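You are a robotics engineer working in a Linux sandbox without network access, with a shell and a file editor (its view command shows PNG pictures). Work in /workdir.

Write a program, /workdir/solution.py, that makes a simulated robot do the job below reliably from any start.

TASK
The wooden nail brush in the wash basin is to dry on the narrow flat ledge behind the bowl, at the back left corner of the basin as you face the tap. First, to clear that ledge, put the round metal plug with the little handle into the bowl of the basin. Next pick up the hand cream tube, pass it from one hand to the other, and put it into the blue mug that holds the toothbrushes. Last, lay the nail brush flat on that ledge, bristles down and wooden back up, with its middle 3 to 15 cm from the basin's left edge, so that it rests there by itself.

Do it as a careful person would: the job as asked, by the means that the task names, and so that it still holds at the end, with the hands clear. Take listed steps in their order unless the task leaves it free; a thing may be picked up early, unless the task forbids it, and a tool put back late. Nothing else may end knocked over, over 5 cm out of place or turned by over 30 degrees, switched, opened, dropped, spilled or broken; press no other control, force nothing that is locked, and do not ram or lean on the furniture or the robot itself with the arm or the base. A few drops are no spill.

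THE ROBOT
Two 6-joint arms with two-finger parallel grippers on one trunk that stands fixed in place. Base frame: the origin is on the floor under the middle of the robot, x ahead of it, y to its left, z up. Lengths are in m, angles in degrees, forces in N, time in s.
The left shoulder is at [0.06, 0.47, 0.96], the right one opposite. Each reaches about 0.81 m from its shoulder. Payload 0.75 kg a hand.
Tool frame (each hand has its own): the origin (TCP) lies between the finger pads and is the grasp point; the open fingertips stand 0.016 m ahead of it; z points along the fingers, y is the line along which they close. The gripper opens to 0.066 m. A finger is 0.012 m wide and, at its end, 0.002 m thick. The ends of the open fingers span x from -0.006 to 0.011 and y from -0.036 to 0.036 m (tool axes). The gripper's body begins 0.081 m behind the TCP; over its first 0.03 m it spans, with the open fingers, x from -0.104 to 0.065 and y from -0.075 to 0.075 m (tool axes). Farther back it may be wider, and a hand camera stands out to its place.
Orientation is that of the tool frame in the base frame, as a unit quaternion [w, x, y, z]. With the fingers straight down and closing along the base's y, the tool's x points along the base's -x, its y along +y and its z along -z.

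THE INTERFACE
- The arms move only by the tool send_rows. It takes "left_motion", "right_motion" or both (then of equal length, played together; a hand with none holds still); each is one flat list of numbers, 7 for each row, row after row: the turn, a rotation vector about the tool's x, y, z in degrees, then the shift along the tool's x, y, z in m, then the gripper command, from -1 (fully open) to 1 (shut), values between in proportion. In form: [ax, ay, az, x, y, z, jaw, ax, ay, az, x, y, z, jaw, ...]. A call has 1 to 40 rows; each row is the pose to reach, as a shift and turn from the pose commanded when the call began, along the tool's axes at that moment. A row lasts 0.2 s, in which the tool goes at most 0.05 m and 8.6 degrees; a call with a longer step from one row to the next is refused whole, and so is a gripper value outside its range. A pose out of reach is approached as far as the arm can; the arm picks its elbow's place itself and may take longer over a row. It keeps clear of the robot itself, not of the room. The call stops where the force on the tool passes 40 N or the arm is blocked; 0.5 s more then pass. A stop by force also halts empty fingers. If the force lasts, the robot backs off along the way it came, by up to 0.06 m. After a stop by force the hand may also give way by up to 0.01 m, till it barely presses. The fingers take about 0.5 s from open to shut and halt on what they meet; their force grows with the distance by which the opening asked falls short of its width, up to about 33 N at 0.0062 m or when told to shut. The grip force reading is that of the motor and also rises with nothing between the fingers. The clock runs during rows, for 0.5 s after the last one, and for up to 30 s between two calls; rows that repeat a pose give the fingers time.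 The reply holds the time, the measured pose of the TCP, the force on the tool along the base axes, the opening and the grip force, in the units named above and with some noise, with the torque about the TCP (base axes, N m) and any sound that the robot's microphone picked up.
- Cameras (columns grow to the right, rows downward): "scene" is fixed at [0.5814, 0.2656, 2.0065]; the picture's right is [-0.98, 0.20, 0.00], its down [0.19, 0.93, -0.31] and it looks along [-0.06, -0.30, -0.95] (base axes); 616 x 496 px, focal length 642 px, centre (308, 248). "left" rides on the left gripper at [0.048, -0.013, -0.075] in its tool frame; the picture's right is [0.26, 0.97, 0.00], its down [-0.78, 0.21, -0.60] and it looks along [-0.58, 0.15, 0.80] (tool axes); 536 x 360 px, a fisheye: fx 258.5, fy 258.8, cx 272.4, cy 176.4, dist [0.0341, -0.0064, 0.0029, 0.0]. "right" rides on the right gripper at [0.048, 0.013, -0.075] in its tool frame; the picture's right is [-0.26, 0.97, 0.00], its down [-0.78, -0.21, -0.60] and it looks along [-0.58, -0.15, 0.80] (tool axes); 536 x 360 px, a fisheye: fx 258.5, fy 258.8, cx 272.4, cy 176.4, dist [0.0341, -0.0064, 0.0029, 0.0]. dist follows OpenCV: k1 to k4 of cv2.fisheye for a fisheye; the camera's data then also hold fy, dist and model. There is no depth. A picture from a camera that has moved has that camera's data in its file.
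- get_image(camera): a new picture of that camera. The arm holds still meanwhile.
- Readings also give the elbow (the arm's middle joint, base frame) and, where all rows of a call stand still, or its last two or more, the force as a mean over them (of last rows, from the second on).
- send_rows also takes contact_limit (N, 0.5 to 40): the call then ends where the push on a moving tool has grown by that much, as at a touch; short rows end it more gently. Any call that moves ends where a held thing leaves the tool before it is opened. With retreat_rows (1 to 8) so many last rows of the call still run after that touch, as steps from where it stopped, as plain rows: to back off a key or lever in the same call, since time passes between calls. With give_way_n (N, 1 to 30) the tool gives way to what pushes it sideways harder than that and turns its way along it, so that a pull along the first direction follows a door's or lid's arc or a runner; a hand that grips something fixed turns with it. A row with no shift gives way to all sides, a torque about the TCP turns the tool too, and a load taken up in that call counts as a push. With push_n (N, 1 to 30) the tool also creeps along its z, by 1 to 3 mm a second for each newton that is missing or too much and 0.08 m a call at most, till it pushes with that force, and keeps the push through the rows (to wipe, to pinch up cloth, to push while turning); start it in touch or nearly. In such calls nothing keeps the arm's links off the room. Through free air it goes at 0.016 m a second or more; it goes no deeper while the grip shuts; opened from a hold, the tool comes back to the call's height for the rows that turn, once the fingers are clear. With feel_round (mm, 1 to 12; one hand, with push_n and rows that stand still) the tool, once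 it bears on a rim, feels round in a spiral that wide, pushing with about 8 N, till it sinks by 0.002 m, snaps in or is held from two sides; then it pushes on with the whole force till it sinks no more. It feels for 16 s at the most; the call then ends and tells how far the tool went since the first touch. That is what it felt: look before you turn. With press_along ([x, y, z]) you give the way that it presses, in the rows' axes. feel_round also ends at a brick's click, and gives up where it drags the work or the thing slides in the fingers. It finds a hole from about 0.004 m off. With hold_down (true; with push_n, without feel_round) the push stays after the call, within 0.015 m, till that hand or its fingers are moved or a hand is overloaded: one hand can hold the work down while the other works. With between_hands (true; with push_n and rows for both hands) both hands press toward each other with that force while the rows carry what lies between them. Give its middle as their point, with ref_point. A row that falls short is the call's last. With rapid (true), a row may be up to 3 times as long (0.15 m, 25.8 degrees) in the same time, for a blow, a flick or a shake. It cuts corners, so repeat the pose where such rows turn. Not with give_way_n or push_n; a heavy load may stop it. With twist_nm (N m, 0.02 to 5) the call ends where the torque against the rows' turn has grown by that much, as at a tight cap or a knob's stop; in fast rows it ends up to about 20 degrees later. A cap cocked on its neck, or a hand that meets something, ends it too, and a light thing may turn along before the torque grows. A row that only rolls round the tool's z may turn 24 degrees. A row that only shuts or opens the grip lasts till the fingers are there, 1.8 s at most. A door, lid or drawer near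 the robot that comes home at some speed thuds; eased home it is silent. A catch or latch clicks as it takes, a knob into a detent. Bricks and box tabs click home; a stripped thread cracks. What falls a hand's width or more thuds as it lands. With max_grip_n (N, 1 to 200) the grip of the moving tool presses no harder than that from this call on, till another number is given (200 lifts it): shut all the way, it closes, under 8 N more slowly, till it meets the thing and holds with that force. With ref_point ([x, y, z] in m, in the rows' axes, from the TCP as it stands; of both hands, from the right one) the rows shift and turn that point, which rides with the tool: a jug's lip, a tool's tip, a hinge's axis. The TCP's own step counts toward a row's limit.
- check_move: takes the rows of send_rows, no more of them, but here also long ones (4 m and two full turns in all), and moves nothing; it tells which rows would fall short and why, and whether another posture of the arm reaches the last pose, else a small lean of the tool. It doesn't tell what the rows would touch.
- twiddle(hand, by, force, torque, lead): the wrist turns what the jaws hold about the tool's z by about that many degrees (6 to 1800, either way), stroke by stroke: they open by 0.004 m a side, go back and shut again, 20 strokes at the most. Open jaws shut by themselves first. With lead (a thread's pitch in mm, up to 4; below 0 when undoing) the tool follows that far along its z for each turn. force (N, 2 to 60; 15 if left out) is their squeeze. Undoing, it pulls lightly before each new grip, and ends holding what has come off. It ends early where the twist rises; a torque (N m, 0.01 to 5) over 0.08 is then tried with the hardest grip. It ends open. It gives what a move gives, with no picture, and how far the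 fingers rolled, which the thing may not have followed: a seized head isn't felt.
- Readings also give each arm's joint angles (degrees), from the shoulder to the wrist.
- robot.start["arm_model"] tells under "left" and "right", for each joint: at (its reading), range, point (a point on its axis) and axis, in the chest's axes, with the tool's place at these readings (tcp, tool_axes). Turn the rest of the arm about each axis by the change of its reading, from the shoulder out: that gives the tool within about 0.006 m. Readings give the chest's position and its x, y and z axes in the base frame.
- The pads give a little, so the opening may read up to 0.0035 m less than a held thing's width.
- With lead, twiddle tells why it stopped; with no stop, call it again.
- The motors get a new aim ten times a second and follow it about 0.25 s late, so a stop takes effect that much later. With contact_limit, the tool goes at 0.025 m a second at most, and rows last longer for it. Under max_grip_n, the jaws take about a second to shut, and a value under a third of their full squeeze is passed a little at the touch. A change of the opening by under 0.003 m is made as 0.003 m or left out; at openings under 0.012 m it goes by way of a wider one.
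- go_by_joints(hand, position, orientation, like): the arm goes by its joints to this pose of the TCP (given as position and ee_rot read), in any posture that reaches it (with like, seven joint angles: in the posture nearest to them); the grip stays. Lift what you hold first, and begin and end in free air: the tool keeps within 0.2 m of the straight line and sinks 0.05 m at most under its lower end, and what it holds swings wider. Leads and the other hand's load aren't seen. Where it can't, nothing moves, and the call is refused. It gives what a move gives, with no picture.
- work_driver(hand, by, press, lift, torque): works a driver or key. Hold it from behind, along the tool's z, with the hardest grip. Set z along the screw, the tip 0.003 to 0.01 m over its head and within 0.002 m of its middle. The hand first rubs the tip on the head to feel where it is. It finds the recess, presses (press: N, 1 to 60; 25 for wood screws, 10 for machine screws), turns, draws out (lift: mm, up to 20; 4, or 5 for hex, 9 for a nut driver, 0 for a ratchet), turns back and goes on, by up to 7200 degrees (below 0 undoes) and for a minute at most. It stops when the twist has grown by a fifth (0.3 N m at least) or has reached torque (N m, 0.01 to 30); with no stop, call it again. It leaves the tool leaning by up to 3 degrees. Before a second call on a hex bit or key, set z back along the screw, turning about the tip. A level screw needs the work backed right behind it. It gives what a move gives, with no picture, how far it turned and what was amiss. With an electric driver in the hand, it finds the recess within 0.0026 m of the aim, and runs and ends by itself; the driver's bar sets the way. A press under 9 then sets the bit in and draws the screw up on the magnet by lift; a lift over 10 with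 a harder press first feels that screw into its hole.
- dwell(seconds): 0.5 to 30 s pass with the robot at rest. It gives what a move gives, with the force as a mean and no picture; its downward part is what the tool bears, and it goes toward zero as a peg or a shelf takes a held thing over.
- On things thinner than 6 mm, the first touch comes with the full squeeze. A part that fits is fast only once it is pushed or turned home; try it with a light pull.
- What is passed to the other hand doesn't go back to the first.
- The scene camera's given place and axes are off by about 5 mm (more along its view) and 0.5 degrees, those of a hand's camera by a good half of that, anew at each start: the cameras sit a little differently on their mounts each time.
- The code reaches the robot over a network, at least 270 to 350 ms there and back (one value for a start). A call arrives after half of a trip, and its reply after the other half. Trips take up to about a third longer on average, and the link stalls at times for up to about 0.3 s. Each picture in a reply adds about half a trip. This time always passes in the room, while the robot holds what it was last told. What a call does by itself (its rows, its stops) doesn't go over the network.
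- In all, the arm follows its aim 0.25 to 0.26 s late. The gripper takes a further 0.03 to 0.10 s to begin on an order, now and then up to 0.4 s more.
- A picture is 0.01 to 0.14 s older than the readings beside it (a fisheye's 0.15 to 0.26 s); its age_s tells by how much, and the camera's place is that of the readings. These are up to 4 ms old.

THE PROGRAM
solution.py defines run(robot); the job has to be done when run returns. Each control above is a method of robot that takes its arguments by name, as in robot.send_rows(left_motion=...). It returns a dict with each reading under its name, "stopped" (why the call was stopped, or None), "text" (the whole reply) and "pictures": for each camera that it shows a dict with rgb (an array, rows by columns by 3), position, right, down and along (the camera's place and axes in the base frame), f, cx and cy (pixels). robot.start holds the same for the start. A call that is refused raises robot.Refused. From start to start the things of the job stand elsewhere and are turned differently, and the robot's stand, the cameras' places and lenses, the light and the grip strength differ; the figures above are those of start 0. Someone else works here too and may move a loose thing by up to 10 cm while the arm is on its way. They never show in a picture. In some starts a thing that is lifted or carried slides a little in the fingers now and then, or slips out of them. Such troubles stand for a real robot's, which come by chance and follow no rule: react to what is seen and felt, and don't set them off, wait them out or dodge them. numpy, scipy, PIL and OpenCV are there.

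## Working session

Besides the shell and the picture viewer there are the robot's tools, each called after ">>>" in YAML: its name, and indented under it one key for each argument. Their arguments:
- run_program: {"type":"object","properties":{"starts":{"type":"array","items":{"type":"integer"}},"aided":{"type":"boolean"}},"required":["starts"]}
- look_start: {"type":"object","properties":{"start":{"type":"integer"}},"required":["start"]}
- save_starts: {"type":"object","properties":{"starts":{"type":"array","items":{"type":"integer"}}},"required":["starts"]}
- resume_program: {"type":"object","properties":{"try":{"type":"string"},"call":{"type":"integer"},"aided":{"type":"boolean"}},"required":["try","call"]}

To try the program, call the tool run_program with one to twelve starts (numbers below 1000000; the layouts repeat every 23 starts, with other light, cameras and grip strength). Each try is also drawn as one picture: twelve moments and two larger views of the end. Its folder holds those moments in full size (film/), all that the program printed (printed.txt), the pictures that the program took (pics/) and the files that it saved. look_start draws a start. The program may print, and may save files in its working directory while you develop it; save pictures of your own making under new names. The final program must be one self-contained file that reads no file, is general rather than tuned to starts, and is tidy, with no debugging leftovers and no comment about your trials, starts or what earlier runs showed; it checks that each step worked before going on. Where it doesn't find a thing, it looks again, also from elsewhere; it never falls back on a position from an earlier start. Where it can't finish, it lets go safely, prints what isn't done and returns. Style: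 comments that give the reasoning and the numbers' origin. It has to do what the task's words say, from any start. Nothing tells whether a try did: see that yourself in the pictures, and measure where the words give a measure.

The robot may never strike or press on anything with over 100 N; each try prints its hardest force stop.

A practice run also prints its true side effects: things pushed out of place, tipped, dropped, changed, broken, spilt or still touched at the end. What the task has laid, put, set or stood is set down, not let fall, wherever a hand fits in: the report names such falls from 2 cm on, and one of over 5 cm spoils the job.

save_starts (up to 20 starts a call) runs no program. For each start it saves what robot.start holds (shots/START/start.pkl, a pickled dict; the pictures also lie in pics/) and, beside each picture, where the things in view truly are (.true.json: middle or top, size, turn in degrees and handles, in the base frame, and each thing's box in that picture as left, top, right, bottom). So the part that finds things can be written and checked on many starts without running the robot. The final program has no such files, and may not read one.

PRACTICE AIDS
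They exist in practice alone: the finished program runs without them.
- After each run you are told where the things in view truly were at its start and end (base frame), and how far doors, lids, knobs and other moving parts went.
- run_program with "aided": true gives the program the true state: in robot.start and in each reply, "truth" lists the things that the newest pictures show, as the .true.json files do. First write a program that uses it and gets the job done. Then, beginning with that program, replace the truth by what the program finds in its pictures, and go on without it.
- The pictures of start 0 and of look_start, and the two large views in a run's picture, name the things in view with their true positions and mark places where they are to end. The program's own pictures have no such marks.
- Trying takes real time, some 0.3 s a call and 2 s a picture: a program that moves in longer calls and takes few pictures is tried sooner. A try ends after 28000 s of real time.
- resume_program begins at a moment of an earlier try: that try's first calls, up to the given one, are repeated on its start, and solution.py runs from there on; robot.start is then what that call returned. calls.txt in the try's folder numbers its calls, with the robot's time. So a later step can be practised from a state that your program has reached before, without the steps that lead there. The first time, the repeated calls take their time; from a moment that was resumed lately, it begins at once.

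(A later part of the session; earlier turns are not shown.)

```bash
cd /workdir/dev; cat p4_arm.py
```

```text
# ---------------------------------------------------------------- arms

# From the arm model: link lengths, the upper arm's bend, and the joints' ranges.
UPPER_ARM, FOREARM, HAND, BEND = 0.3059, 0.3, 0.2, 11.3
LOWEST = np.array([-175, -104, 2, -175, -105, -175])
HIGHEST = np.array([175, 70, 178, 175, 126, 175])
# Measured on free moves: a joint rests SAG past its aim, give or take PLAY of friction. At the
# shoulder both grow with the arm's weight, by so much for each metre that the wrist is out.
SAG = np.array([0, 0.1, 0.3, 0, 0.15, 0])
PLAY = np.array([0.2, 0.2, 0.53, 0.22, 0.3, 0.2])
PER_METRE = np.array([0, 2.1, 0, 0, 0, 0])
STRAIGHT_WRIST = 13  # within this of a straight wrist, rows no longer settle how the wrist rolls
WIDE, EMPTY = 0.066, 0.002  # openings: the widest, and less than anything here leaves


class Slipped(Trouble):
    """What a hand held has left it."""


def hand_axes(heading, pitch, roll=0):
    """Tool axes with the fingers raised by pitch from straight down, towards heading.

    With no roll the hand's camera hangs underneath; with 180 it rides on top."""
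    return about_z(heading) @ about_y(180 - np.asarray(pitch, float)) @ about_z(roll)


class Arm:
    """One arm: its kinematics, its readings and its moves."""

    def __init__(self, robot, name):
        self.robot, self.name = robot, name
        self.side = 1 if name == "left" else -1
        self.shoulder = np.array([0.06, 0.47 * self.side, 0.96])
        # The left arm counts its three rolling joints the other way round.
        self.signs = np.array([-self.side, 1, 1, -self.side, 1, -self.side])
        # Only the right hand works with its camera on top, which needs the wrist bent either way.
        self.bends = (1,) if name == "left" else (1, -1)
        self.slack = np.zeros(6)  # where each joint's aim lies within its play, from -1 to 1
        self.jaw = WIDE  # the opening last asked for
        self.load, self.hold = None, None  # the name of what it holds, and its pose in the tool frame
        self.misreading = np.zeros(6)  # of the joints, as the hand's pictures show it
        self.read(robot.start)

    def read(self, reply):
        w, x, y, z = reply[self.name + "_ee_rot"]
        self.reading = Pose(reply[self.name + "_position"], Rotation.from_quat([x, y, z, w]).as_matrix())
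        self.angles = self.signs * np.delete(reply[self.name + "_joint angles"], 2)
        self.opening = reply[self.name + "_grip_width"]

    def skew(self, angles):
        """The turn from the tool's axes as read to its true ones. Its place is read well enough."""
        return self.forward(angles + self.misreading).R @ np.swapaxes(self.forward(angles).R, -1, -2)

    @property
    def tool(self):
        return Pose(self.reading.p, self.skew(self.angles) @ self.reading.R)

    def links(self, angles):
        """The poses of the shoulder, elbow, forearm, wrist and tool."""
        waist, shoulder, elbow, forearm, wrist, roll = np.moveaxis(angles, -1, 0)
        chain = [Pose(self.shoulder, about_z(waist) @ about_y(shoulder + BEND))]
        for reach, axes in ((UPPER_ARM, about_y(elbow - BEND)), (0, about_z(forearm)),
                            (FOREARM, about_y(wrist)), (HAND, about_z(roll))):
            chain.append(chain[-1] @ Pose(reach * UP, axes))
        return chain

    def forward(self, angles):
        return self.links(angles)[-1]

    def balls(self, angles, opening=None, load=True):
        """The forearm, the hand and its load."""
        chain = self.links(angles)
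        finger = FINGER_BALLS + [0, (self.opening if opening is None else opening) / 2, 0, 0]
        hand = [finger, finger * [1, -1, 1, 1], GRIPPER_BALLS]
        if self.load and load:
            balls = LOAD_BALLS[self.load]
            hand.append(np.c_[self.hold(balls[:, :3]), balls[:, 3]])
        hand = np.vstack(hand)
        places = np.concatenate([chain[-1](hand[:, :3]), chain[2](np.outer([0.12, 0.18, 0.24], UP))], -2)
        # The fingertips are led by the camera; farther back, the hand's true place is less sure.
        margins = np.clip(0.005 - 0.12 * hand[:, 2], 0.005, 0.015)
        return Balls(places, np.r_[hand[:, 3], [0.04] * 3], np.r_[margins, [0.02] * 3])

    def posture(self, tool, bent):
        """The joint angles for a tool pose, with the wrist bent to one side (+1) or the other (-1)."""
        wrist = tool.p - HAND * tool.z - self.shoulder
        span = np.clip(length(wrist), 0.1, UPPER_ARM + FOREARM)
        rise = angle_between(wrist, UP)
        upper, lower = (np.degrees(np.arccos(np.clip((a * a + span ** 2 - b * b) / (2 * a * span), -1, 1)))
                        for a, b in ((UPPER_ARM, FOREARM), (FOREARM, UPPER_ARM)))
        rest = np.swapaxes(about_z(heading_of(wrist)) @ about_y(rise + lower), -1, -2) @ tool.R
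        return np.stack([heading_of(wrist), rise - upper - BEND, upper + lower + BEND,
                         heading_of(bent * rest[..., 2]), bent * angle_between(rest[..., 2], UP),
                         heading_of(bent * rest[..., 2, :] * [-1, 1, 0])], -1)

    def nearest_posture(self, tool, angles):
        both = [self.posture(tool, bent) for bent in (1, -1)]
        return min(both, key=lambda posture: np.abs(posture - angles).sum())

    @staticmethod
    def strain(angles):
        """Zero for an easy posture, above 1 for one to avoid.

        A stretched elbow reads its own friction as a push of nearly 40 N, which stops the arm."""
        # The forearm and the hand roll far for a small move, so they get a wider margin.
        margin = (np.minimum(angles - LOWEST, HIGHEST - angles) / [1, 1, 1, 3, 1, 3]).min(-1)
        return ((shortfall(margin, 25) / 15) ** 2 + (shortfall(angles[..., 2], 58) / 17) ** 4
                + (shortfall(np.abs(angles[..., 4]), 2 * STRAIGHT_WRIST) / STRAIGHT_WRIST) ** 2)

    def call(self, control, **arguments):
        reply = getattr(self.robot, control)(**arguments)
        self.read(reply)
        if reply["stopped"]:
            self.slack = SAG / PLAY  # a stop sets the aim to where the arm is
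            self.slack[1] = 1
        if self.load and self.opening < EMPTY:
            load, self.load = self.load, None
            raise Slipped(f"the {load} slipped out of the {self.name} hand")
        if reply["stopped"]:
            raise Trouble(f"the {self.name} arm was stopped: {reply['stopped']}")

    def send(self, rows, **options):
        flat = [float(value) for row in rows for value in (*row, 1 - 2 * self.jaw / WIDE)]
        self.call("send_rows", **{self.name + "_motion": flat}, **options)

    def grip(self, opening):
        self.jaw = float(np.clip(opening, 0, WIDE))
        self.send(np.zeros((4, 6)))

    def aim_for(self, posture, step=0):
        """The aim that brings the joints to a posture, their last step being this.

        Friction makes a joint that reverses stand still for twice its play, up to 4 cm at the
        tool, so the aim leads by the play. It leads by a little less, to rather fall short."""
        self.slack = np.clip(self.slack + step / 0.08, -1, 1)
        weight = PER_METRE * length((self.links(posture)[3].p - self.shoulder)[:2])
        return posture - SAG - weight + 0.88 * self.slack * (PLAY + weight)

    def play_rows(self, postures):
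        """Pass through postures, the first being the present one, a row for each."""
        aims = [self.aim_for(postures[0])]
        for before, after in zip(postures, postures[1:]):
            aim = self.aim_for(after, after - before)
            # Taking up the play gets rows of its own.
            if np.abs(aim - after + before - aims[-1]).max() > 1:
                aims.append(aim - after + before)
            aims.append(aim)
        aims = self.forward(np.array(aims))
        for first in range(0, len(aims.p) - 1, 40):
            steps = aims[first].inverse() @ aims[first + 1:first + 41]
            self.send(np.c_[turn_of(steps.R), steps.p])

    def line(self, goal, pace):
        """The postures along a straight move of the tool, pace apart."""
        goal = Pose(goal.p, self.skew(self.nearest_posture(goal, self.angles)).T @ goal.R)
        rows = max(length(goal.p - self.reading.p) / pace, length(turn_of(goal.R @ self.reading.R.T)) / 4, 1)
        way = self.reading.line_to(goal, np.linspace(0, 1, int(np.ceil(rows)) + 1))
        postures = [self.angles]
        for tool in way:
            postures.append(self.nearest_posture(tool, postures[-1]))
        return np.array(postures[1:])

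    def move(self, goal, pace=0.015, within=None):
        """Go straight to goal; with within, make up what is missing till it is that near."""
        for _ in range(3):
            self.play_rows(self.line(goal, pace))
            if within is None or length(goal.p - self.tool.p) < within:
                break

    def swing(self, corners):
        """Go by the joints through the postures in corners."""
        postures = [self.nearest_posture(self.reading, self.angles)]
        for corner in corners:
            dense = self.forward(np.linspace(postures[-1], corner, 21))
            rows = max(length(np.diff(dense.p, axis=0)).sum() / 0.02, np.abs(corner - postures[-1]).sum() / 7, 1)
            postures.extend(np.linspace(postures[-1], corner, int(np.ceil(rows)) + 1)[1:])
        run = postures[:1]
        for before, posture in zip(postures, postures[1:]):
            if abs(posture[4]) < STRAIGHT_WRIST and posture is not postures[-1]:
                continue
            if abs(before[4]) >= STRAIGHT_WRIST:
                run.append(posture)
            else:
                self.play_rows(run)
                self.cross_wrist(posture)
                run = [posture]
        self.play_rows(run)

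    def cross_wrist(self, posture):
        """Rows cannot lead through the straight wrist, so the arm takes that bit by its joints."""
        aim = self.forward(self.aim_for(posture, posture - self.angles))
        x, y, z, w = Rotation.from_matrix(aim.R).as_quat().tolist()
        self.call("go_by_joints", hand=self.name, position=aim.p.tolist(), orientation=[w, x, y, z],
                  like=np.insert(self.signs * posture, 2, 0).tolist())
```

```bash
cd /workdir/dev; cat p5_job.py aided.py devlog.py
```

```text
# ---------------------------------------------------------------- the job

TUBE_LENGTH = 0.125
MUG_HEIGHT, MUG_FLOOR = 0.105, 0.005
PAD_MIDDLE = 0.003  # the pads lie this far along the tool's x
LOOK_FROM = 0.11


def grasps(height, headings, pitches, roll, depth=0.0):
    """Tool poses in a thing's frame that have its axis at this height between the pads."""
    return Pose(height * UP, hand_axes(headings, pitches, roll)) @ Pose([-PAD_MIDDLE, 0, 0] - np.multiply.outer(depth, UP))


def drawn_back(tool, distance):
    return tool + -distance * tool.z


class Job:
    def __init__(self, robot):
        self.left, self.right = Arm(robot, "left"), Arm(robot, "right")
        self.eyes = Eyes(robot, self.left, self.right)
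        self.room = self.eyes.survey()

    # ------------------------------------------------------------ planning

    def other(self, arm):
        return self.right if arm is self.left else self.left

    def costs(self, arm, way, opening=None, load=True):
        """How awkward each of many options is, and the posture in which it begins.

        way lists the tool poses that an option passes; each of them holds all options."""
        best, first = np.full(len(way[0].p), np.inf), np.zeros((len(way[0].p), 6))
        for bent in arm.bends:
            postures = np.array([arm.posture(tools, bent) for tools in way])
            cost = arm.strain(postures).max(0)
            usable = cost < 4
            cost[~usable] += 1000
            if usable.any():
                cost[usable] += arm.balls(postures[:, usable], opening, load).crowding(self.room).max(0)
            # Without this, the hand might roll right round to reach the same pose.
            cost += np.abs(postures[0] - arm.angles)[:, 3:].sum(-1) / (300 if len(arm.bends) > 1 else 1000)
            better = cost < best
            best[better], first[better] = cost[better], postures[0, better]
        return best, first

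    def travel(self, arm, posture):
        """Go to a posture by the clearest of a few routes."""
        def raised(angles, lift):
            return arm.posture(arm.forward(angles) + lift, np.sign(angles[4]))

        lifts = [(0, 0, 0), (0, 0, 0.06), (-0.07, 0, 0.02), (-0.07, 0, 0.12)]
        routes = [[arm.angles, raised(arm.angles, first), raised(posture, last), posture]
                  for first in lifts for last in lifts]
        other = self.other(arm).balls(self.other(arm).angles)

        def cost(route):
            way = np.vstack([np.linspace(a, b, 12) for a, b in zip(route, route[1:])])
            balls = arm.balls(way)
            steps = length(np.diff(balls.places, axis=0)).mean(-1)
            close = balls.crowding(self.room, 0.015) + balls.crowding(other, 0.015)
            beyond = shortfall(np.minimum(way - LOWEST, HIGHEST - way), 3).sum(-1) + shortfall(way[:, 2], 38)
            return steps @ (1 + (close + beyond)[1:])

        route = min(routes, key=cost)
        arm.swing([b for a, b in zip(route, route[1:]) if np.abs(b - a).max() > 0.5])

    def travel_to(self, arm, tool):
        self.travel(arm, self.costs(arm, [tool[None]])[1][0])

    def park(self, arm):
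        """Wait beside the basin's front, out of the other hand's and the scene camera's way."""
        if arm is self.left:
            self.travel_to(arm, Pose([0.36, 0.42, 1.03], hand_axes(-40, 35)))
        else:
            self.travel_to(arm, Pose([0.33, -0.29, 1.06], hand_axes(85, 60, 180)))

    # ------------------------------------------------------------ taking things

    def close_in(self, arm, name, choose, opening):
        """Bring the open hand round a thing, looking anew at every step, as it may be moved meanwhile.

        choose gives the best tool pose for the thing's pose and the last choice."""
        goal = choose(self.room.things[name], None)
        arm.jaw = WIDE
        self.travel_to(arm, drawn_back(goal, LOOK_FROM))
        for _ in range(12):
            thing = self.room.things[name] = self.eyes.watch(arm, name, self.room)
            goal = choose(thing, goal)
            miss = goal.inverse().at(arm.tool.p)
            behind, aside = -miss[2], np.hypot(*miss[:2])
            turned = length(turn_of(goal.R @ arm.tool.R.T))
            if aside > 0.025 or turned > 12:
                arm.move(drawn_back(arm.tool, max(LOOK_FROM - behind, 0)))
                self.travel_to(arm, drawn_back(goal, LOOK_FROM))
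                continue
            if behind < 0.004 and length(miss) < 0.005:
                return thing
            if aside > 0.004 + 0.2 * behind:
                distance = max(behind, 0)
            else:
                distance = 0.05 if behind > 0.08 else 0.025 if behind > 0.04 else 0
            arm.jaw = opening
            arm.move(drawn_back(goal, distance), pace=0.01 if distance else 0.004, within=0.002 + 0.08 * distance)
        raise Trouble(f"the {arm.name} hand did not get round the {name}")

    def chooser(self, arm, options, opening, dislike=0.0):
        """A choice among grasps (in the thing's frame) that sticks to the last one where it can."""
        def choose(thing, last):
            tools = thing @ options
            cost = self.costs(arm, [drawn_back(tools, distance) for distance in (LOOK_FROM, 0.04, 0)], opening)[0] + dislike
            if last is not None:
                cost = cost + np.minimum(length(turn_of(tools.R @ last.R.T)) / 5, 3)
            if cost.min() > 100:
                raise Trouble(f"the {arm.name} hand cannot get at it")
            self.cost = cost.min()
            return tools[np.argmin(cost)]
        return choose

    def take(self, arm, name, choose, opening, widths):
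        thing = self.close_in(arm, name, choose, opening)
        hold = arm.tool.inverse() @ thing
        arm.grip(0)
        if not widths[0] < arm.opening < widths[1]:
            raise Trouble(f"the {arm.name} hand shut to {arm.opening:.3f} m, which is not the {name}")
        del self.room.things[name]
        # Shutting has drawn the thing to the middle between the pads.
        between = hold.p - hold.z * (hold.p @ hold.z)
        arm.load, arm.hold = name, hold + [0, -between[1], 0]

    def lift(self, arm, height):
        arm.move(arm.tool + height * UP, pace=0.008)
        arm.hold = self.eyes.in_hand(arm)

    def set_down(self, arm, spots, dislike=0.0, opening=WIDE):
        """Lower the load onto the best of some spots, let go and draw the hand back."""
        name = arm.load
        cost, postures = self.costs(arm, [spots @ arm.hold.inverse()], opening)
        best = np.argmin(cost + dislike)
        spot = spots[best]
        self.cost = cost[best]
        self.travel(arm, arm.posture((spot + 0.03 * UP) @ arm.hold.inverse(), np.sign(postures[best, 4])))
        arm.hold = self.eyes.in_hand(arm)
        arm.move((spot + 0.015 * UP) @ arm.hold.inverse(), pace=0.008, within=0.004)
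        arm.move(spot @ arm.hold.inverse(), pace=0.005, within=0.003)
        self.let_go(arm, opening)
        self.room.things[name] = spot
        arm.move(drawn_back(arm.tool, 0.09) + 0.015 * UP, pace=0.01)

    def let_go(self, arm, opening):
        arm.load = None
        arm.grip(opening)

    # ------------------------------------------------------------ the steps

    def later_costs(self, arm, options, spots, dislike, opening):
        """For each grasp, how awkward it will be to set the thing down on the best of the spots."""
        return np.array([(self.costs(arm, [spots @ grasp], opening)[0] + dislike).min() for grasp in options])

    def bowl_spots(self):
        """A thing on the bowl's floor, and how much each spot is disliked."""
        x, y, yaw = grid(np.arange(-0.06, 0.061, 0.02), np.arange(-0.12, 0.141, 0.02), np.arange(-180, 180, 15))
        spots = self.room.basin @ Pose(BOWL_MIDDLE + np.c_[x, y, 0 * x], about_z(yaw))
        dislike = np.hypot(x, y) / 0.1
        if "brush" in self.room.things:
            # Room for the plug's disc and a finger beside the brush.
            gap = block_gap(self.room.things["brush"].inverse()(spots.p), *BLOCKS["brush"][0])
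            dislike += (shortfall(gap, 0.05) / 0.01) ** 2
        return spots, dislike

    def clear_plug(self):
        arm = self.left
        spots, dislike = self.bowl_spots()
        pitches = np.arange(25, 56, 5)
        later = self.later_costs(arm, grasps(0.021, 0, pitches, 0, depth=0.004), spots, dislike, 0.046)
        heading, pitch = grid(np.arange(-180, 180, 6), pitches)
        options = grasps(0.021, heading, pitch, 0, depth=0.004)
        self.take(arm, "plug", self.chooser(arm, options, 0.046, np.interp(pitch, pitches, later)), 0.046, (0.004, 0.022))
        self.lift(arm, 0.025)
        self.set_down(arm, spots, dislike, 0.046)

    def take_tube(self):
        arm = self.left
        heading, pitch, depth = grid(np.arange(-180, 180, 5), np.arange(45, 71, 5), (0, 0.007))
        # The other hand will come along the crimp. If that points across this hand, it has to come
        # askew to miss this one, the less so the flatter this one lies.
        across = np.maximum(np.abs(wrap(heading, 180)) - 54 - 1.45 * (pitch - 55), 0) / 15
        options = grasps(0.037, heading, pitch, 0, depth)
        self.take(arm, "tube", self.chooser(arm, options, 0.048, across ** 2 + depth / 0.01), 0.048, (0.02, 0.04))
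        self.lift(arm, 0.02)

    def mug_spots(self):
        """The tube on the mug's floor, on the side that the toothbrushes lean away from, at any turn."""
        return self.room.things["mug"] @ Pose([-0.007, 0.011, MUG_FLOOR + 0.006], about_z(np.arange(-180, 180, 3)))

    def crimp_pitch(self):
        """How the right hand must hold the tube to get it upright into the mug."""
        pitches = np.arange(56, 85, 4)
        cost = [self.mug_costs(grasps(TUBE_LENGTH - 0.014, 0, pitch, 180).inverse())[0].min() for pitch in pitches]
        return pitches[np.argmin(cost + ((pitches - 72) / 20) ** 2)]

    def mug_costs(self, hold):
        tools = self.mug_spots() @ hold.inverse()
        return self.costs(self.right, [tools + height * UP for height in (0.12, 0.08, 0.04, 0)], 0.022, load=False)

    def plan_meeting(self, pitch):
        """Where the left hand offers the tube, and the right hand's grasp in the tube's frame."""
        left, right = self.left, self.right
        middle = self.room.basin.at(BOWL_MIDDLE)

        def layout(rows, end):
            grasp = grasps(TUBE_LENGTH - 0.014, end + rows[:, 6], pitch, 180)
            tube = Pose(rows[:, :3], about_z(rows[:, 3] - end) @ about_x(rows[:, 4]) @ about_y(rows[:, 5]))
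            return tube, grasp

        def score(rows, end):
            tube, grasp = layout(rows, end)
            giver = left.posture(tube @ left.hold.inverse(), 1)
            leaving = left.posture(drawn_back(tube @ left.hold.inverse(), 0.08), 1)
            taker = np.array([right.posture(drawn_back(tube @ grasp, distance), 1) for distance in (0, LOOK_FROM)])
            giving, taking = left.balls(giver), right.balls(taker[0], 0.04)
            cost = (np.maximum(left.strain(giver), left.strain(leaving)) + right.strain(taker).max(0)
                    + giving.crowding(self.room, 0.025) + taking.crowding(self.room, 0.025)
                    + left.balls(giver, load=False).crowding(taking, 0.005))
            # Upright and low over the bowl, a tube that slips does no harm.
            astray = np.maximum(np.abs(tube.p - middle)[:, :2] - (FLOOR_HALF - 0.04), 0)
            cost += (length(astray) / 0.03) ** 2 + ((tube.p[:, 2] - RIM_HEIGHT) / 0.15) ** 2
            return -cost - (angle_between(tube.z, UP) / 25) ** 2 - (rows[:, 6] / 14) ** 2

        start, spread = [0.41, -0.03, 0.87, 90, 0, 0, 0], [0.03, 0.05, 0.03, 30, 12, 12, 12]
        found = {end: search(lambda rows: score(rows, end), start, spread, rounds=14) for end in (0, 180)}
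        end = max(found, key=lambda end: found[end][1])
        tube, grasp = layout(found[end][0][None], end)
        self.cost = -found[end][1]
        return tube[0], grasp[0]

    def pass_tube(self):
        left, right = self.left, self.right
        tube, grasp = self.plan_meeting(self.crimp_pitch())
        self.travel(left, left.posture(tube @ left.hold.inverse(), 1))
        left.hold = self.eyes.in_hand(left)
        self.room.things["tube"] = left.tool @ left.hold
        self.take(right, "tube", lambda tube, last: tube @ grasp, 0.04, (0.004, 0.02))
        self.let_go(left, WIDE)
        left.move(drawn_back(left.tool, 0.08))
        right.grip(0)
        self.park(left)

    def stow_tube(self):
        arm = self.right
        arm.hold = self.eyes.in_hand(arm)
        cost, postures = self.mug_costs(arm.hold)
        best = np.argmin(cost)
        self.cost = cost[best]
        above = (MUG_HEIGHT + 0.006) * UP
        over = (self.mug_spots()[best] + above) @ arm.hold.inverse()
        self.travel(arm, arm.posture(over + -0.06 * unit(over.z * [1, 1, 0]), np.sign(postures[best, 4])))
        for _ in range(5):
            arm.move((self.mug_spots()[best] + above) @ arm.hold.inverse(), pace=0.008, within=0.003)
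            arm.hold = self.eyes.in_hand(arm)
            self.room.things["mug"] = self.eyes.watch(arm, "mug", self.room)
            if length((self.mug_spots()[best].p - arm.tool.at(arm.hold.p))[:2]) < 0.004:
                break
        spot = self.mug_spots()[best]
        arm.move((spot + 0.075 * UP) @ arm.hold.inverse(), pace=0.005)
        self.eyes.in_hand(arm)
        arm.move(spot @ arm.hold.inverse(), pace=0.005, within=0.005)
        self.eyes.in_hand(arm)
        self.let_go(arm, 0.024)
        arm.move(drawn_back(arm.tool, 0.08) + 0.02 * UP, pace=0.008)
        self.eyes.watch(arm, "mug", self.room)
        arm.jaw = WIDE
        self.park(arm)

    def ledge_spots(self):
        """The brush on the ledge, and how much each spot is disliked.

        Its middle is to lie 3 to 15 cm from the left edge, so 9 cm leaves most room for error."""
        x, inset, yaw = grid((0.152, 0.158, 0.164), (0.07, 0.09, 0.11), np.arange(-180, 180, 10))
        spots = self.room.basin @ Pose(np.c_[x, BASIN_HALF[1] - inset, 0 * x], about_z(yaw))
        reach = 0.04 * np.abs(np.cos(np.radians(yaw))) + 0.012
        tight = np.hypot(shortfall(x - reach, LEDGE_EDGE + 0.015), shortfall(WALL - x - reach, 0.035))
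        return spots, (tight / 0.015) ** 2 + ((inset - 0.09) / 0.04) ** 2

    def lay_brush(self):
        arm = self.left
        spots, dislike = self.ledge_spots()
        end, pitch = grid((0, 180), np.arange(15, 56, 5))
        options = grasps(0.026, end, pitch, 0, depth=0.002)
        later = self.later_costs(arm, options, spots, dislike, 0.056)
        self.take(arm, "brush", self.chooser(arm, options, 0.058, later), 0.058, (0.028, 0.042))
        self.lift(arm, 0.025)
        self.set_down(arm, spots, dislike, 0.056)
        self.eyes.watch(arm, "brush", self.room)
        self.park(arm)

    def do(self):
        self.park(self.right)
        self.clear_plug()
        self.take_tube()
        self.pass_tube()
        self.stow_tube()
        self.lay_brush()


class Eyes:
    def __init__(s, robot, left, right): s.robot = robot
    def pose(s, name):
        t = s.robot.T[{'plug': 'plug', 'tube': 'cream tube', 'brush': 'nail brush', 'mug': 'toothbrush mug', 'soap': 'soap dispenser'}[name]]
        return Pose(np.array(t['centre']) - t['size'][2] / 2 * UP, about_z(t['yaw'] if name in ('tube', 'brush') else 0))
    def survey(s):
        by = s.robot.T['wash basin']['top'][1]
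        room = Room(Pose([0.515, by, 0.812]))
        for n in ('plug', 'tube', 'brush', 'mug'): room.things[n] = s.pose(n)
        room.things['soap'] = Pose([0.688, by + 0.088, 0.812])
        s.robot.tag = 'open'; s.robot.get_image(camera='scene')
        return room
    def watch(s, arm, name, room):
        s.robot.tag = 'watch ' + name; s.robot.get_image(camera=arm.name); s.robot.tag = ''
        p = s.pose(name)
        if name in room.things and length(p.p - room.things[name].p) > 0.012: print('MOVED', name, (p.p - room.things[name].p).round(3), 'dist', round(length(p.p - arm.tool.p), 3))
        return p
    def in_hand(s, arm):
        s.robot.tag = 'held ' + arm.load; s.robot.get_image(camera=arm.name); s.robot.tag = ''
        p = s.pose(arm.load); now = arm.tool @ arm.hold
        h = {'plug': 0.012, 'tube': 0.0625, 'brush': 0.017}[arm.load]
        return arm.tool.inverse() @ (now + (p.at(h * UP) - now.at(h * UP)))


def run(robot):
    robot = Logged(robot)
    try:
        job = Job(robot); job.park(job.right)
        steps = ['clear_plug', 'take_tube', 'pass_tube', 'stow_tube', 'lay_brush']; slips = 0
        while steps:
            step = steps[0]
            try:
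                getattr(job, step)()
            except Slipped as e:
                name = str(e).split()[1]; arm = job.left if 'left' in str(e) else job.right; slips += 1
                at = arm.tool.p.round(3); arm.grip(WIDE); robot.tag = 'slip ' + name; robot.get_image(camera=arm.name)
                job.park(arm); robot.tag = 'slip ' + name; robot.get_image(camera='scene'); robot.get_image(camera=arm.name)
                t = robot.T[{'plug': 'plug', 'tube': 'cream tube', 'brush': 'nail brush'}[name]]
                print('SLIP', name, step, at, t['centre'], t['yaw'], t['tilt'])
                job.room.things[name] = job.eyes.pose(name)
                if slips > 2 or t['tilt'] > 10 or name == 'tube':
                    steps = [x for x in steps if name not in x]
                continue
            steps.pop(0)
            print(round(job.cost, 1), end=' ')
            robot.tag = 'after ' + step; robot.get_image(camera='scene'); robot.tag = ''
    except Trouble as e:
        print('TROUBLE', e)
        robot.get_image(camera='scene')
    finally:
        robot.save()


# ---- dev only
import pickle as _pickle
class Logged:
    def __init__(s, robot):
        s._r = robot; s.start = robot.start; s.Refused = robot.Refused; s.log = [('start', robot.start)]; s.tag = ''; s.T = {}; s.note(robot.start)
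    def note(s, r):
        t = r.get('truth') or []
        if isinstance(t, dict): t = t.get('things', t)
        tb = [x for x in t if x['name'] == 'toothbrush']
        for x in t: s.T[x['name']] = x
        if tb: s.T['toothbrushes'] = tb
    def __getattr__(s, n):
        def f(**k):
            r = getattr(s._r, n)(**k); r['args'] = (n, k); s.log.append((s.tag or n, r)); s.note(r); return r
        return f
    def save(s):
        _pickle.dump(s.log, open('log.pkl', 'wb'))
```

```bash
cd /workdir/dev; cat lv.py common.py pk.py t13.py fake.py lg.py; ls /workdir/runs; ls /workdir/shots/0 /workdir/shots/0/pics; cat /workdir/shots/0/pics/*left.true.json | head -80
```

```text
import time,glob,pickle,sys,os
from common import tr,shot,rrect,circ
from common import grid as sheet
for f in sorted(glob.glob('/workdir/dev/p[0-4]_*.py')): exec(compile(open(f).read(),f,'exec'))
np.set_printoptions(linewidth=200,suppress=True,precision=3)
NAMES={'plug':'plug','tube':'cream tube','brush':'nail brush','mug':'toothbrush mug','soap':'soap dispenser'}
def true_pose(T,name):
    t=T[NAMES[name]]; return Pose(np.array(t['centre'])-t['size'][2]/2*UP,about_z(t['yaw'] if name in('tube','brush') else 0))
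def logviews(run):
    L=pickle.load(open(f'/workdir/runs/{run}/log.pkl','rb')); out=[]; T={}
    class R: start=L[0][1]
    A={h:Arm(R,h) for h in('left','right')}
    for i,(tag,r) in enumerate(L):
        if 'left_position' in r: [a.read(r) for a in A.values()]
        if r.get('truth'): T=dict(T,**tr(r))
        for c,p in r['pictures'].items():
            v=View(p); v.tag=tag; v.cam=c; v.T=T; v.i=i; v.run=run; v.pic=p
            if c!='scene': v.tool=A[c].reading; v.w=A[c].opening; v.angles=A[c].angles; v.arm=A[c]
            v.tools={h:a.reading for h,a in A.items()}; v.ws={h:a.opening for h,a in A.items()}
            out.append(v)
    for c in('left','right'):
        S=[v.mount_shift(v.tool,A[c].side) for v in [v for v in out if v.cam==c and v.w>0.065][:3]]
        sh=max(S,key=lambda s:s[1])[0]
        for v in out:
            if v.cam==c: v.camera=v.camera+v.tool.R@sh; v.hide_fingers(v.tool,v.w); v.mount=(sh,[round(s[1],2) for s in S])
    return out
def dr(img,v,P,col,s=1,dots=False):
    uv=(v.project(np.array(P,float))+0.5)*s-0.5
    if dots:
        for a in uv.reshape(-1,2):
            if np.abs(a).max()<1e4: cv2.circle(img,tuple((a*16).astype(int)),10,col,-1,cv2.LINE_AA,4)
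        return
    for a,b in zip(uv[:-1],uv[1:]):
        if np.linalg.norm(a-b)<100*s and np.abs(a).max()<1e4: cv2.line(img,tuple((a*16).astype(int)),tuple((b*16).astype(int)),col,1,cv2.LINE_AA,4)
def canvas(v,s=1,mask=False):
    im=cv2.resize((255*(v.rgb/255.)**0.8).astype(np.uint8),None,fx=s,fy=s,interpolation=cv2.INTER_CUBIC)
    if mask:
        m=cv2.resize(v.open_view,None,fx=s,fy=s,interpolation=cv2.INTER_NEAREST)
        cv2.drawContours(im,cv2.findContours((m>.5).astype(np.uint8),cv2.RETR_LIST,cv2.CHAIN_APPROX_NONE)[0],-1,(255,255,0),1)
    return im
def crop(im,v,point,half,s,size,text=''):
    c=(v.project(np.array(point,float)[None])[0]+.5)*s; h=half/v.pixel_size(point)*s
    M=np.array([[size/2/h,0,size/2-c[0]*size/2/h],[0,size/2/h,size/2-c[1]*size/2/h]]); o=cv2.warpAffine(im,M,(size,size),flags=cv2.INTER_CUBIC if h<size/2 else cv2.INTER_LINEAR)
    cv2.putText(o,text,(2,11),0,0.4,(255,255,0)); return o
import json, pickle, numpy as np, cv2
def shot(s):
    d=pickle.load(open(f'/workdir/shots/{s}/start.pkl','rb'))
    T={}
    for c in ('scene','left','right'):
        for th in json.load(open(f'/workdir/shots/{s}/pics/000_{c}.true.json'))['things']: T.setdefault(th['name'],th)
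    return d,T
def project(p,P):
    Q=(np.asarray(P,float)-p['position'])@np.array([p['right'],p['down'],p['along']]).T
    if p.get('model')=='fisheye':
        r=np.hypot(Q[...,0],Q[...,1])+1e-12; t=np.arctan2(r,Q[...,2]); k=p['dist']
        d=t*(1+k[0]*t**2+k[1]*t**4+k[2]*t**6+k[3]*t**8)
        return np.stack([p['cx']+p['f']*d*Q[...,0]/r,p['cy']+p['fy']*d*Q[...,1]/r],-1)
    return np.stack([p['cx']+p['f']*Q[...,0]/Q[...,2],p['cy']+p['f']*Q[...,1]/Q[...,2]],-1)
def rect(p,x0,x1,y0,y1,z,res=0.001):
    # rows: x descending (wall at the top); columns: y descending (left at left)
    X,Y=np.meshgrid(np.arange(x1,x0,-res),np.arange(y1,y0,-res),indexing='ij')
    uv=project(p,np.stack([X,Y,np.full_like(X,z)],-1)).astype(np.float32)
    return cv2.remap(p['rgb'],uv[...,0],uv[...,1],cv2.INTER_CUBIC)
def rrect(x0,x1,hy,r,z,n=12):
    P=[]
    for cx,cy,a in ((x1-r,hy-r,0),(x0+r,hy-r,90),(x0+r,-hy+r,180),(x1-r,-hy+r,270)):
        t=np.radians(a+np.linspace(0,90,n)); P+=list(np.c_[cx+r*np.cos(t),cy+r*np.sin(t),np.full(n,z)])
    P=np.array(P+P[:1]); out=[]
    for a,b in zip(P[:-1],P[1:]):
        k=max(1,int(np.linalg.norm(b-a)/0.005)); out+=[a+(b-a)*i/k for i in range(k)]
    return np.array(out)
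def circ(c,r,n=48):
    t=np.linspace(0,2*np.pi,n); return np.array(c)+np.c_[r*np.cos(t),r*np.sin(t),0*t]
def draw(img,p,P,col,s=1):
    uv=(project(p,P)+0.5)*s-0.5
    for a,b in zip(uv[:-1],uv[1:]):
        if np.linalg.norm(a-b)<100*s and np.abs(a).max()<1e4: cv2.line(img,tuple((a*16).astype(int)),tuple((b*16).astype(int)),col,1,cv2.LINE_AA,4)
def tr(r):
    t=r.get('truth')
    if isinstance(t,dict): t=t.get('things',t)
    return {x['name']:x for x in t}
def grid(ims,cols,out):
    h=max(i.shape[0] for i in ims);w=max(i.shape[1] for i in ims);rows=(len(ims)+cols-1)//cols
    W=np.zeros((h*rows,w*cols,3),np.uint8)
    for k,i in enumerate(ims): W[h*(k//cols):h*(k//cols)+i.shape[0],w*(k%cols):w*(k%cols)+i.shape[1]]=i
    cv2.imwrite(out,W[...,::-1])
import sys,pickle,numpy as np,cv2
from common import grid
# usage: pk.py out cols scale run:idx ...
ims=[]
for a in sys.argv[4:]:
    run,idx=a.split(':'); L=pickle.load(open(f'/workdir/runs/{run}/log.pkl','rb'))
    for i in idx.split(','):
        if not i.isdigit():
            tag,k=i.split('#'); i=[n for n,(t,r) in enumerate(L) if t==tag.replace('_',' ',1) and r['pictures']][int(k)]
        t,r=L[int(i)]; im=list(r['pictures'].values())[0]['rgb']; s=float(sys.argv[3]); im=cv2.resize(im,None,fx=s,fy=s,interpolation=cv2.INTER_AREA)
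        cv2.putText(im,f'{run}:{i} {t}',(3,12),0,0.45,(255,255,0)); ims.append(im)
grid(ims,int(sys.argv[2]),sys.argv[1])
from lv import *
def jac(v):
    ch=v.arm.links(v.angles); return np.array([UP,ch[0].y,ch[1].y,ch[2].z,ch[3].y,ch[4].z]).T
def single(v):
    n,size=v.lines(); n=n@v.camera.R.T; slack=np.hypot(0.008,0.7/size)
    def ag(t,w):
        miss=np.abs(n@turn(-t)).min(-1); return np.exp(-.5*miss**2/(slack**2+w**2))@np.minimum(size/30,2)-.5*(t**2).sum(1)/9
    b=search(lambda t:ag(t,.015),np.zeros(3),[3]*3,8,400)[0]; b,val=search(lambda t:ag(t,0),b,[.7]*3,10); return b,val
for run in sys.argv[1:]:
    V=logviews(run)
    for c in('left','right'):
        W=[v for v in V if v.cam==c]; S=[single(v) for v in W]; J=np.array([jac(v) for v in W]); D=np.array([s[0] for s in S]); w=np.ones(len(W))
        for it in range(20):
            A=(J*w[:,None,None]).reshape(-1,6); b=np.linalg.solve(A.T@A+np.eye(6)/9,A.T@(D*w[:,None]).ravel()); res=D-J@b; w=1/np.hypot(1,length(res))
        print(run,c,'b',b.round(1),W[0].mount)
        for v,s,r in list(zip(W,S,res))[::2]: print('  ',v.i,v.tag,'D',s[0].round(1),'val %.0f'%s[1],'res',r.round(1))
"""A kinematic stand-in for the robot, to catch plain bugs before a real try."""
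import sys, time, numpy as np
from common import shot
src=open('/workdir/solution.py').read(); G={}; exec(compile(src,'solution.py','exec'),G); globals().update({k:v for k,v in G.items() if not k.startswith('__')})
class Fake:
    class Refused(Exception): pass
    def __init__(s, n):
        d,T=shot(n); s.T=T; d=dict(d); d['truth']=list(T.values()); s.start=d; s.arms={h:Arm(s,h) for h in('left','right')}
        s.cmd={h:a.angles-SAG for h,a in s.arms.items()}; s.q={h:a.angles.copy() for h,a in s.arms.items()}; s.w={'left':.066,'right':.066}; s.held={}; s.t=0; s.mina3=180
    def reply(s):
        r={'stopped':None,'pictures':{},'truth':[dict(t) for t in s.T.values()]}
        for h,a in s.arms.items():
            P=a.forward(s.q[h]); x,y,z,w=Rotation.from_matrix(P.R).as_quat()
            r.update({h+'_position':P.p,h+'_ee_rot':[w,x,y,z],h+'_joint angles':np.insert(a.signs*s.q[h],2,0),h+'_grip_width':s.w[h]})
        return r
    def to(s,h,qc):
        s.cmd[h]=qc; a=s.arms[h]; W=PER_METRE*length((a.links(qc)[3].p-a.shoulder)[:2]); s.q[h]=np.clip(s.q[h],qc+SAG-PLAY,qc+SAG+PLAY+2*W); s.mina3=min(s.mina3,qc[2])
        assert (qc>LOWEST).all() and (qc<HIGHEST).all(),(h,qc)
        if h in s.held:
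            n,hold=s.held[h]; P=s.arms[h].forward(s.q[h])@hold; s.T[n]=dict(s.T[n],centre=P.p,yaw=heading_of(P.x))
    def send_rows(s,**k):
        for h,a in s.arms.items():
            if h+'_motion' not in k: continue
            rows=np.array(k[h+'_motion']).reshape(-1,7); assert 1<=len(rows)<=40; P0=a.forward(s.cmd[h]); prev=P0; s.t+=.2*len(rows)+.8
            for r in rows:
                P=P0@Pose(r[3:6],turn(r[:3])); assert length(P.p-prev.p)<.05 and length(turn_of(P.R@prev.R.T))<8.6,(length(P.p-prev.p),length(turn_of(P.R@prev.R.T))); prev=P
                s.to(h,a.nearest_posture(P,s.cmd[h]))
            w=(1-rows[-1,6])*.033; P=a.forward(s.q[h])
            if w>0.001: s.held.pop(h,None); s.w[h]=w
            elif h not in s.held:
                n=min(('plug','cream tube','nail brush'),key=lambda n:length(s.T[n]['centre']-P.p)); s.w[h]={'plug':.016,'cream tube':.029 if h=='left' else .0096,'nail brush':.035}[n]
                s.held[h]=(n,P.inverse()@Pose(s.T[n]['centre'],about_z(s.T[n]['yaw']))); print('  grasp',h,n,'head %.0f pitch %.0f'%(heading_of(P.z),angle_between(P.z,-UP)),P.p.round(3),s.q[h].round())
            if (rows[:,:6]==0).all() and w>.001: print('  open',h,'head %.0f pitch %.0f'%(heading_of(P.z),angle_between(P.z,-UP)),P.p.round(3),s.q[h].round())
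        return s.reply()
    def go_by_joints(s,hand,position,orientation,like):
        a=s.arms[hand]; w,x,y,z=orientation; print('  goj',hand,s.q[hand].round(),np.round(like)); s.to(hand,a.nearest_posture(Pose(position,Rotation.from_quat([x,y,z,w]).as_matrix()),a.signs*np.delete(like,2))); return s.reply()
    def get_image(s,camera): r=s.reply(); s.t+=.4; return r
G['Logged'].save=lambda s:None
np.set_printoptions(suppress=True,linewidth=200)
for n in map(int,sys.argv[1:]):
    t=time.time(); f=Fake(n); print('start',n); run(f); print('time',round(f.t),'cpu',round(time.time()-t,1),'min elbow',round(f.mina3))
import sys,pickle,numpy as np
from common import tr
np.set_printoptions(suppress=True,linewidth=220,precision=3)
L=pickle.load(open(f'/workdir/runs/{sys.argv[1]}/log.pkl','rb')); a,b=int(sys.argv[2]),int(sys.argv[3]); N=sys.argv[4] if len(sys.argv)>4 else None
for i,(t,r) in list(enumerate(L))[a:b]:
    n,k=r.get('args',('start',{}))
    if n=='get_image':
        x=tr(r).get(N) if r.get('truth') else None
        print(i,'  img',k['camera'],t,*( (x['centre'],x['yaw'],x['tilt']) if x else ())); continue
    h=k.get('hand') or ('left' if 'left_motion' in k else 'right')
    q=np.delete(r[h+'_joint angles'],2).round().astype(int)
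    print(i,r['time_s'],n[:4],h[0],len(k.get(h+'_motion',[]))//7,np.array(r[h+'_position']),q,'F',np.round(r[h+'_contact_force']).astype(int),'w',r[h+'_grip_width'],(r['stopped'] or '')[:150])
003_start0
004_start7
005_start1
005_start11
005_start7
006_start7
007_start7
008_start7
009_start7
010_start0
010_start1
010_start11
010_start16
011_start1
011_start10
011_start11
011_start14
011_start17
011_start2
011_start21
011_start3
011_start5
011_start9
/workdir/shots/0:
pics
start.pkl

/workdir/shots/0/pics:
000_left.json
000_left.png
000_left.true.json
000_right.json
000_right.png
000_right.true.json
000_scene.json
000_scene.png
000_scene.true.json
{"time_s": 0.0, "things": [{"name": "plug", "centre": [0.668, 0.205, 0.824], "size": [0.048, 0.048, 0.024], "yaw": 146.0, "tilt": 0, "foot_top_z": [0.812, 0.836], "handles": [[0.668, 0.205, 0.832]]}, {"name": "wash basin", "top": [0.467, -0.057, 0.706], "size": [0.4, 0.2], "yaw": -90.0}, {"name": "cream tube", "centre": [0.669, 0.121, 0.874], "size": [0.044, 0.032, 0.125], "yaw": 107.0, "tilt": 0, "foot_top_z": [0.812, 0.937]}, {"name": "toothbrush mug", "centre": [0.686, -0.272, 0.865], "size": [0.078, 0.076, 0.105], "yaw": -90.0, "tilt": 0, "foot_top_z": [0.812, 0.917]}, {"name": "nail brush", "centre": [0.46, 0.03, 0.723], "size": [0.095, 0.036, 0.034], "yaw": -90.0, "tilt": 0, "foot_top_z": [0.706, 0.74], "box": [-22, 34, 16, 77]}, {"name": "basin ledge", "top": [0.682, 0.153, 0.812], "size": [0.12, 0.09], "yaw": -90.0}, {"name": "basin tap", "centre": [0.663, -0.057, 0.925], "handles": [[0.602, -0.057, 0.933]], "moves": "turns", "axis": [0.0, 1.0, 0.0], "pivot": [0.697, -0.057, 0.912], "now": -0.0, "shut_open": [0.0, 28.0]}]}
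```

View /workdir/start0/pics/000_scene.png

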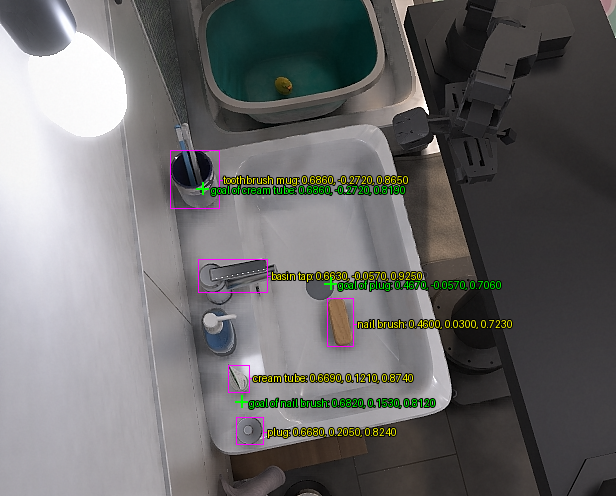

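```bash
cd /workdir/dev; python - <<'E'
import pickle
L=pickle.load(open('/workdir/runs/011_start3/log.pkl','rb'))
print([(i,t,list(r['pictures'])) for i,(t,r) in enumerate(L) if r['pictures']])
E
python pk.py /tmp/a.png 4 0.75 011_start3:watch_plug#0,watch_plug#1,watch_plug#2,watch_plug#3,held_plug#0,held_plug#1,watch_tube#0,watch_tube#1,watch_tube#2,watch_tube#3,held_tube#0,held_tube#1,watch_tube#4,watch_tube#5,watch_tube#7,held_tube#2,watch_mug#0,held_tube#4,watch_brush#0,watch_brush#1,watch_brush#3,held_brush#0,held_brush#1,watch_brush#4
```

```text
[(0, 'start', ['scene', 'right', 'left']), (1, 'open', ['scene']), (6, 'watch plug', ['left']), (8, 'watch plug', ['left']), (10, 'watch plug', ['left']), (12, 'watch plug', ['left']), (15, 'held plug', ['left']), (18, 'held plug', ['left']), (23, 'after clear_plug', ['scene']), (25, 'watch tube', ['left']), (27, 'watch tube', ['left']), (29, 'watch tube', ['left']), (31, 'watch tube', ['left']), (34, 'held tube', ['left']), (35, 'after take_tube', ['scene']), (37, 'held tube', ['left']), (39, 'watch tube', ['right']), (41, 'watch tube', ['right']), (43, 'watch tube', ['right']), (46, 'watch tube', ['right']), (52, 'after pass_tube', ['scene']), (53, 'held tube', ['right']), (58, 'held tube', ['right']), (59, 'watch mug', ['right']), (61, 'held tube', ['right']), (62, 'watch mug', ['right']), (64, 'held tube', ['right']), (66, 'held tube', ['right']), (69, 'watch mug', ['right']), (73, 'after stow_tube', ['scene']), (75, 'watch brush', ['left']), (77, 'watch brush', ['left']), (79, 'watch brush', ['left']), (81, 'watch brush', ['left']), (84, 'held brush', ['left']), (86, 'held brush', ['left']), (93, 'watch brush', ['left']), (95, 'after lay_brush', ['scene'])]
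```

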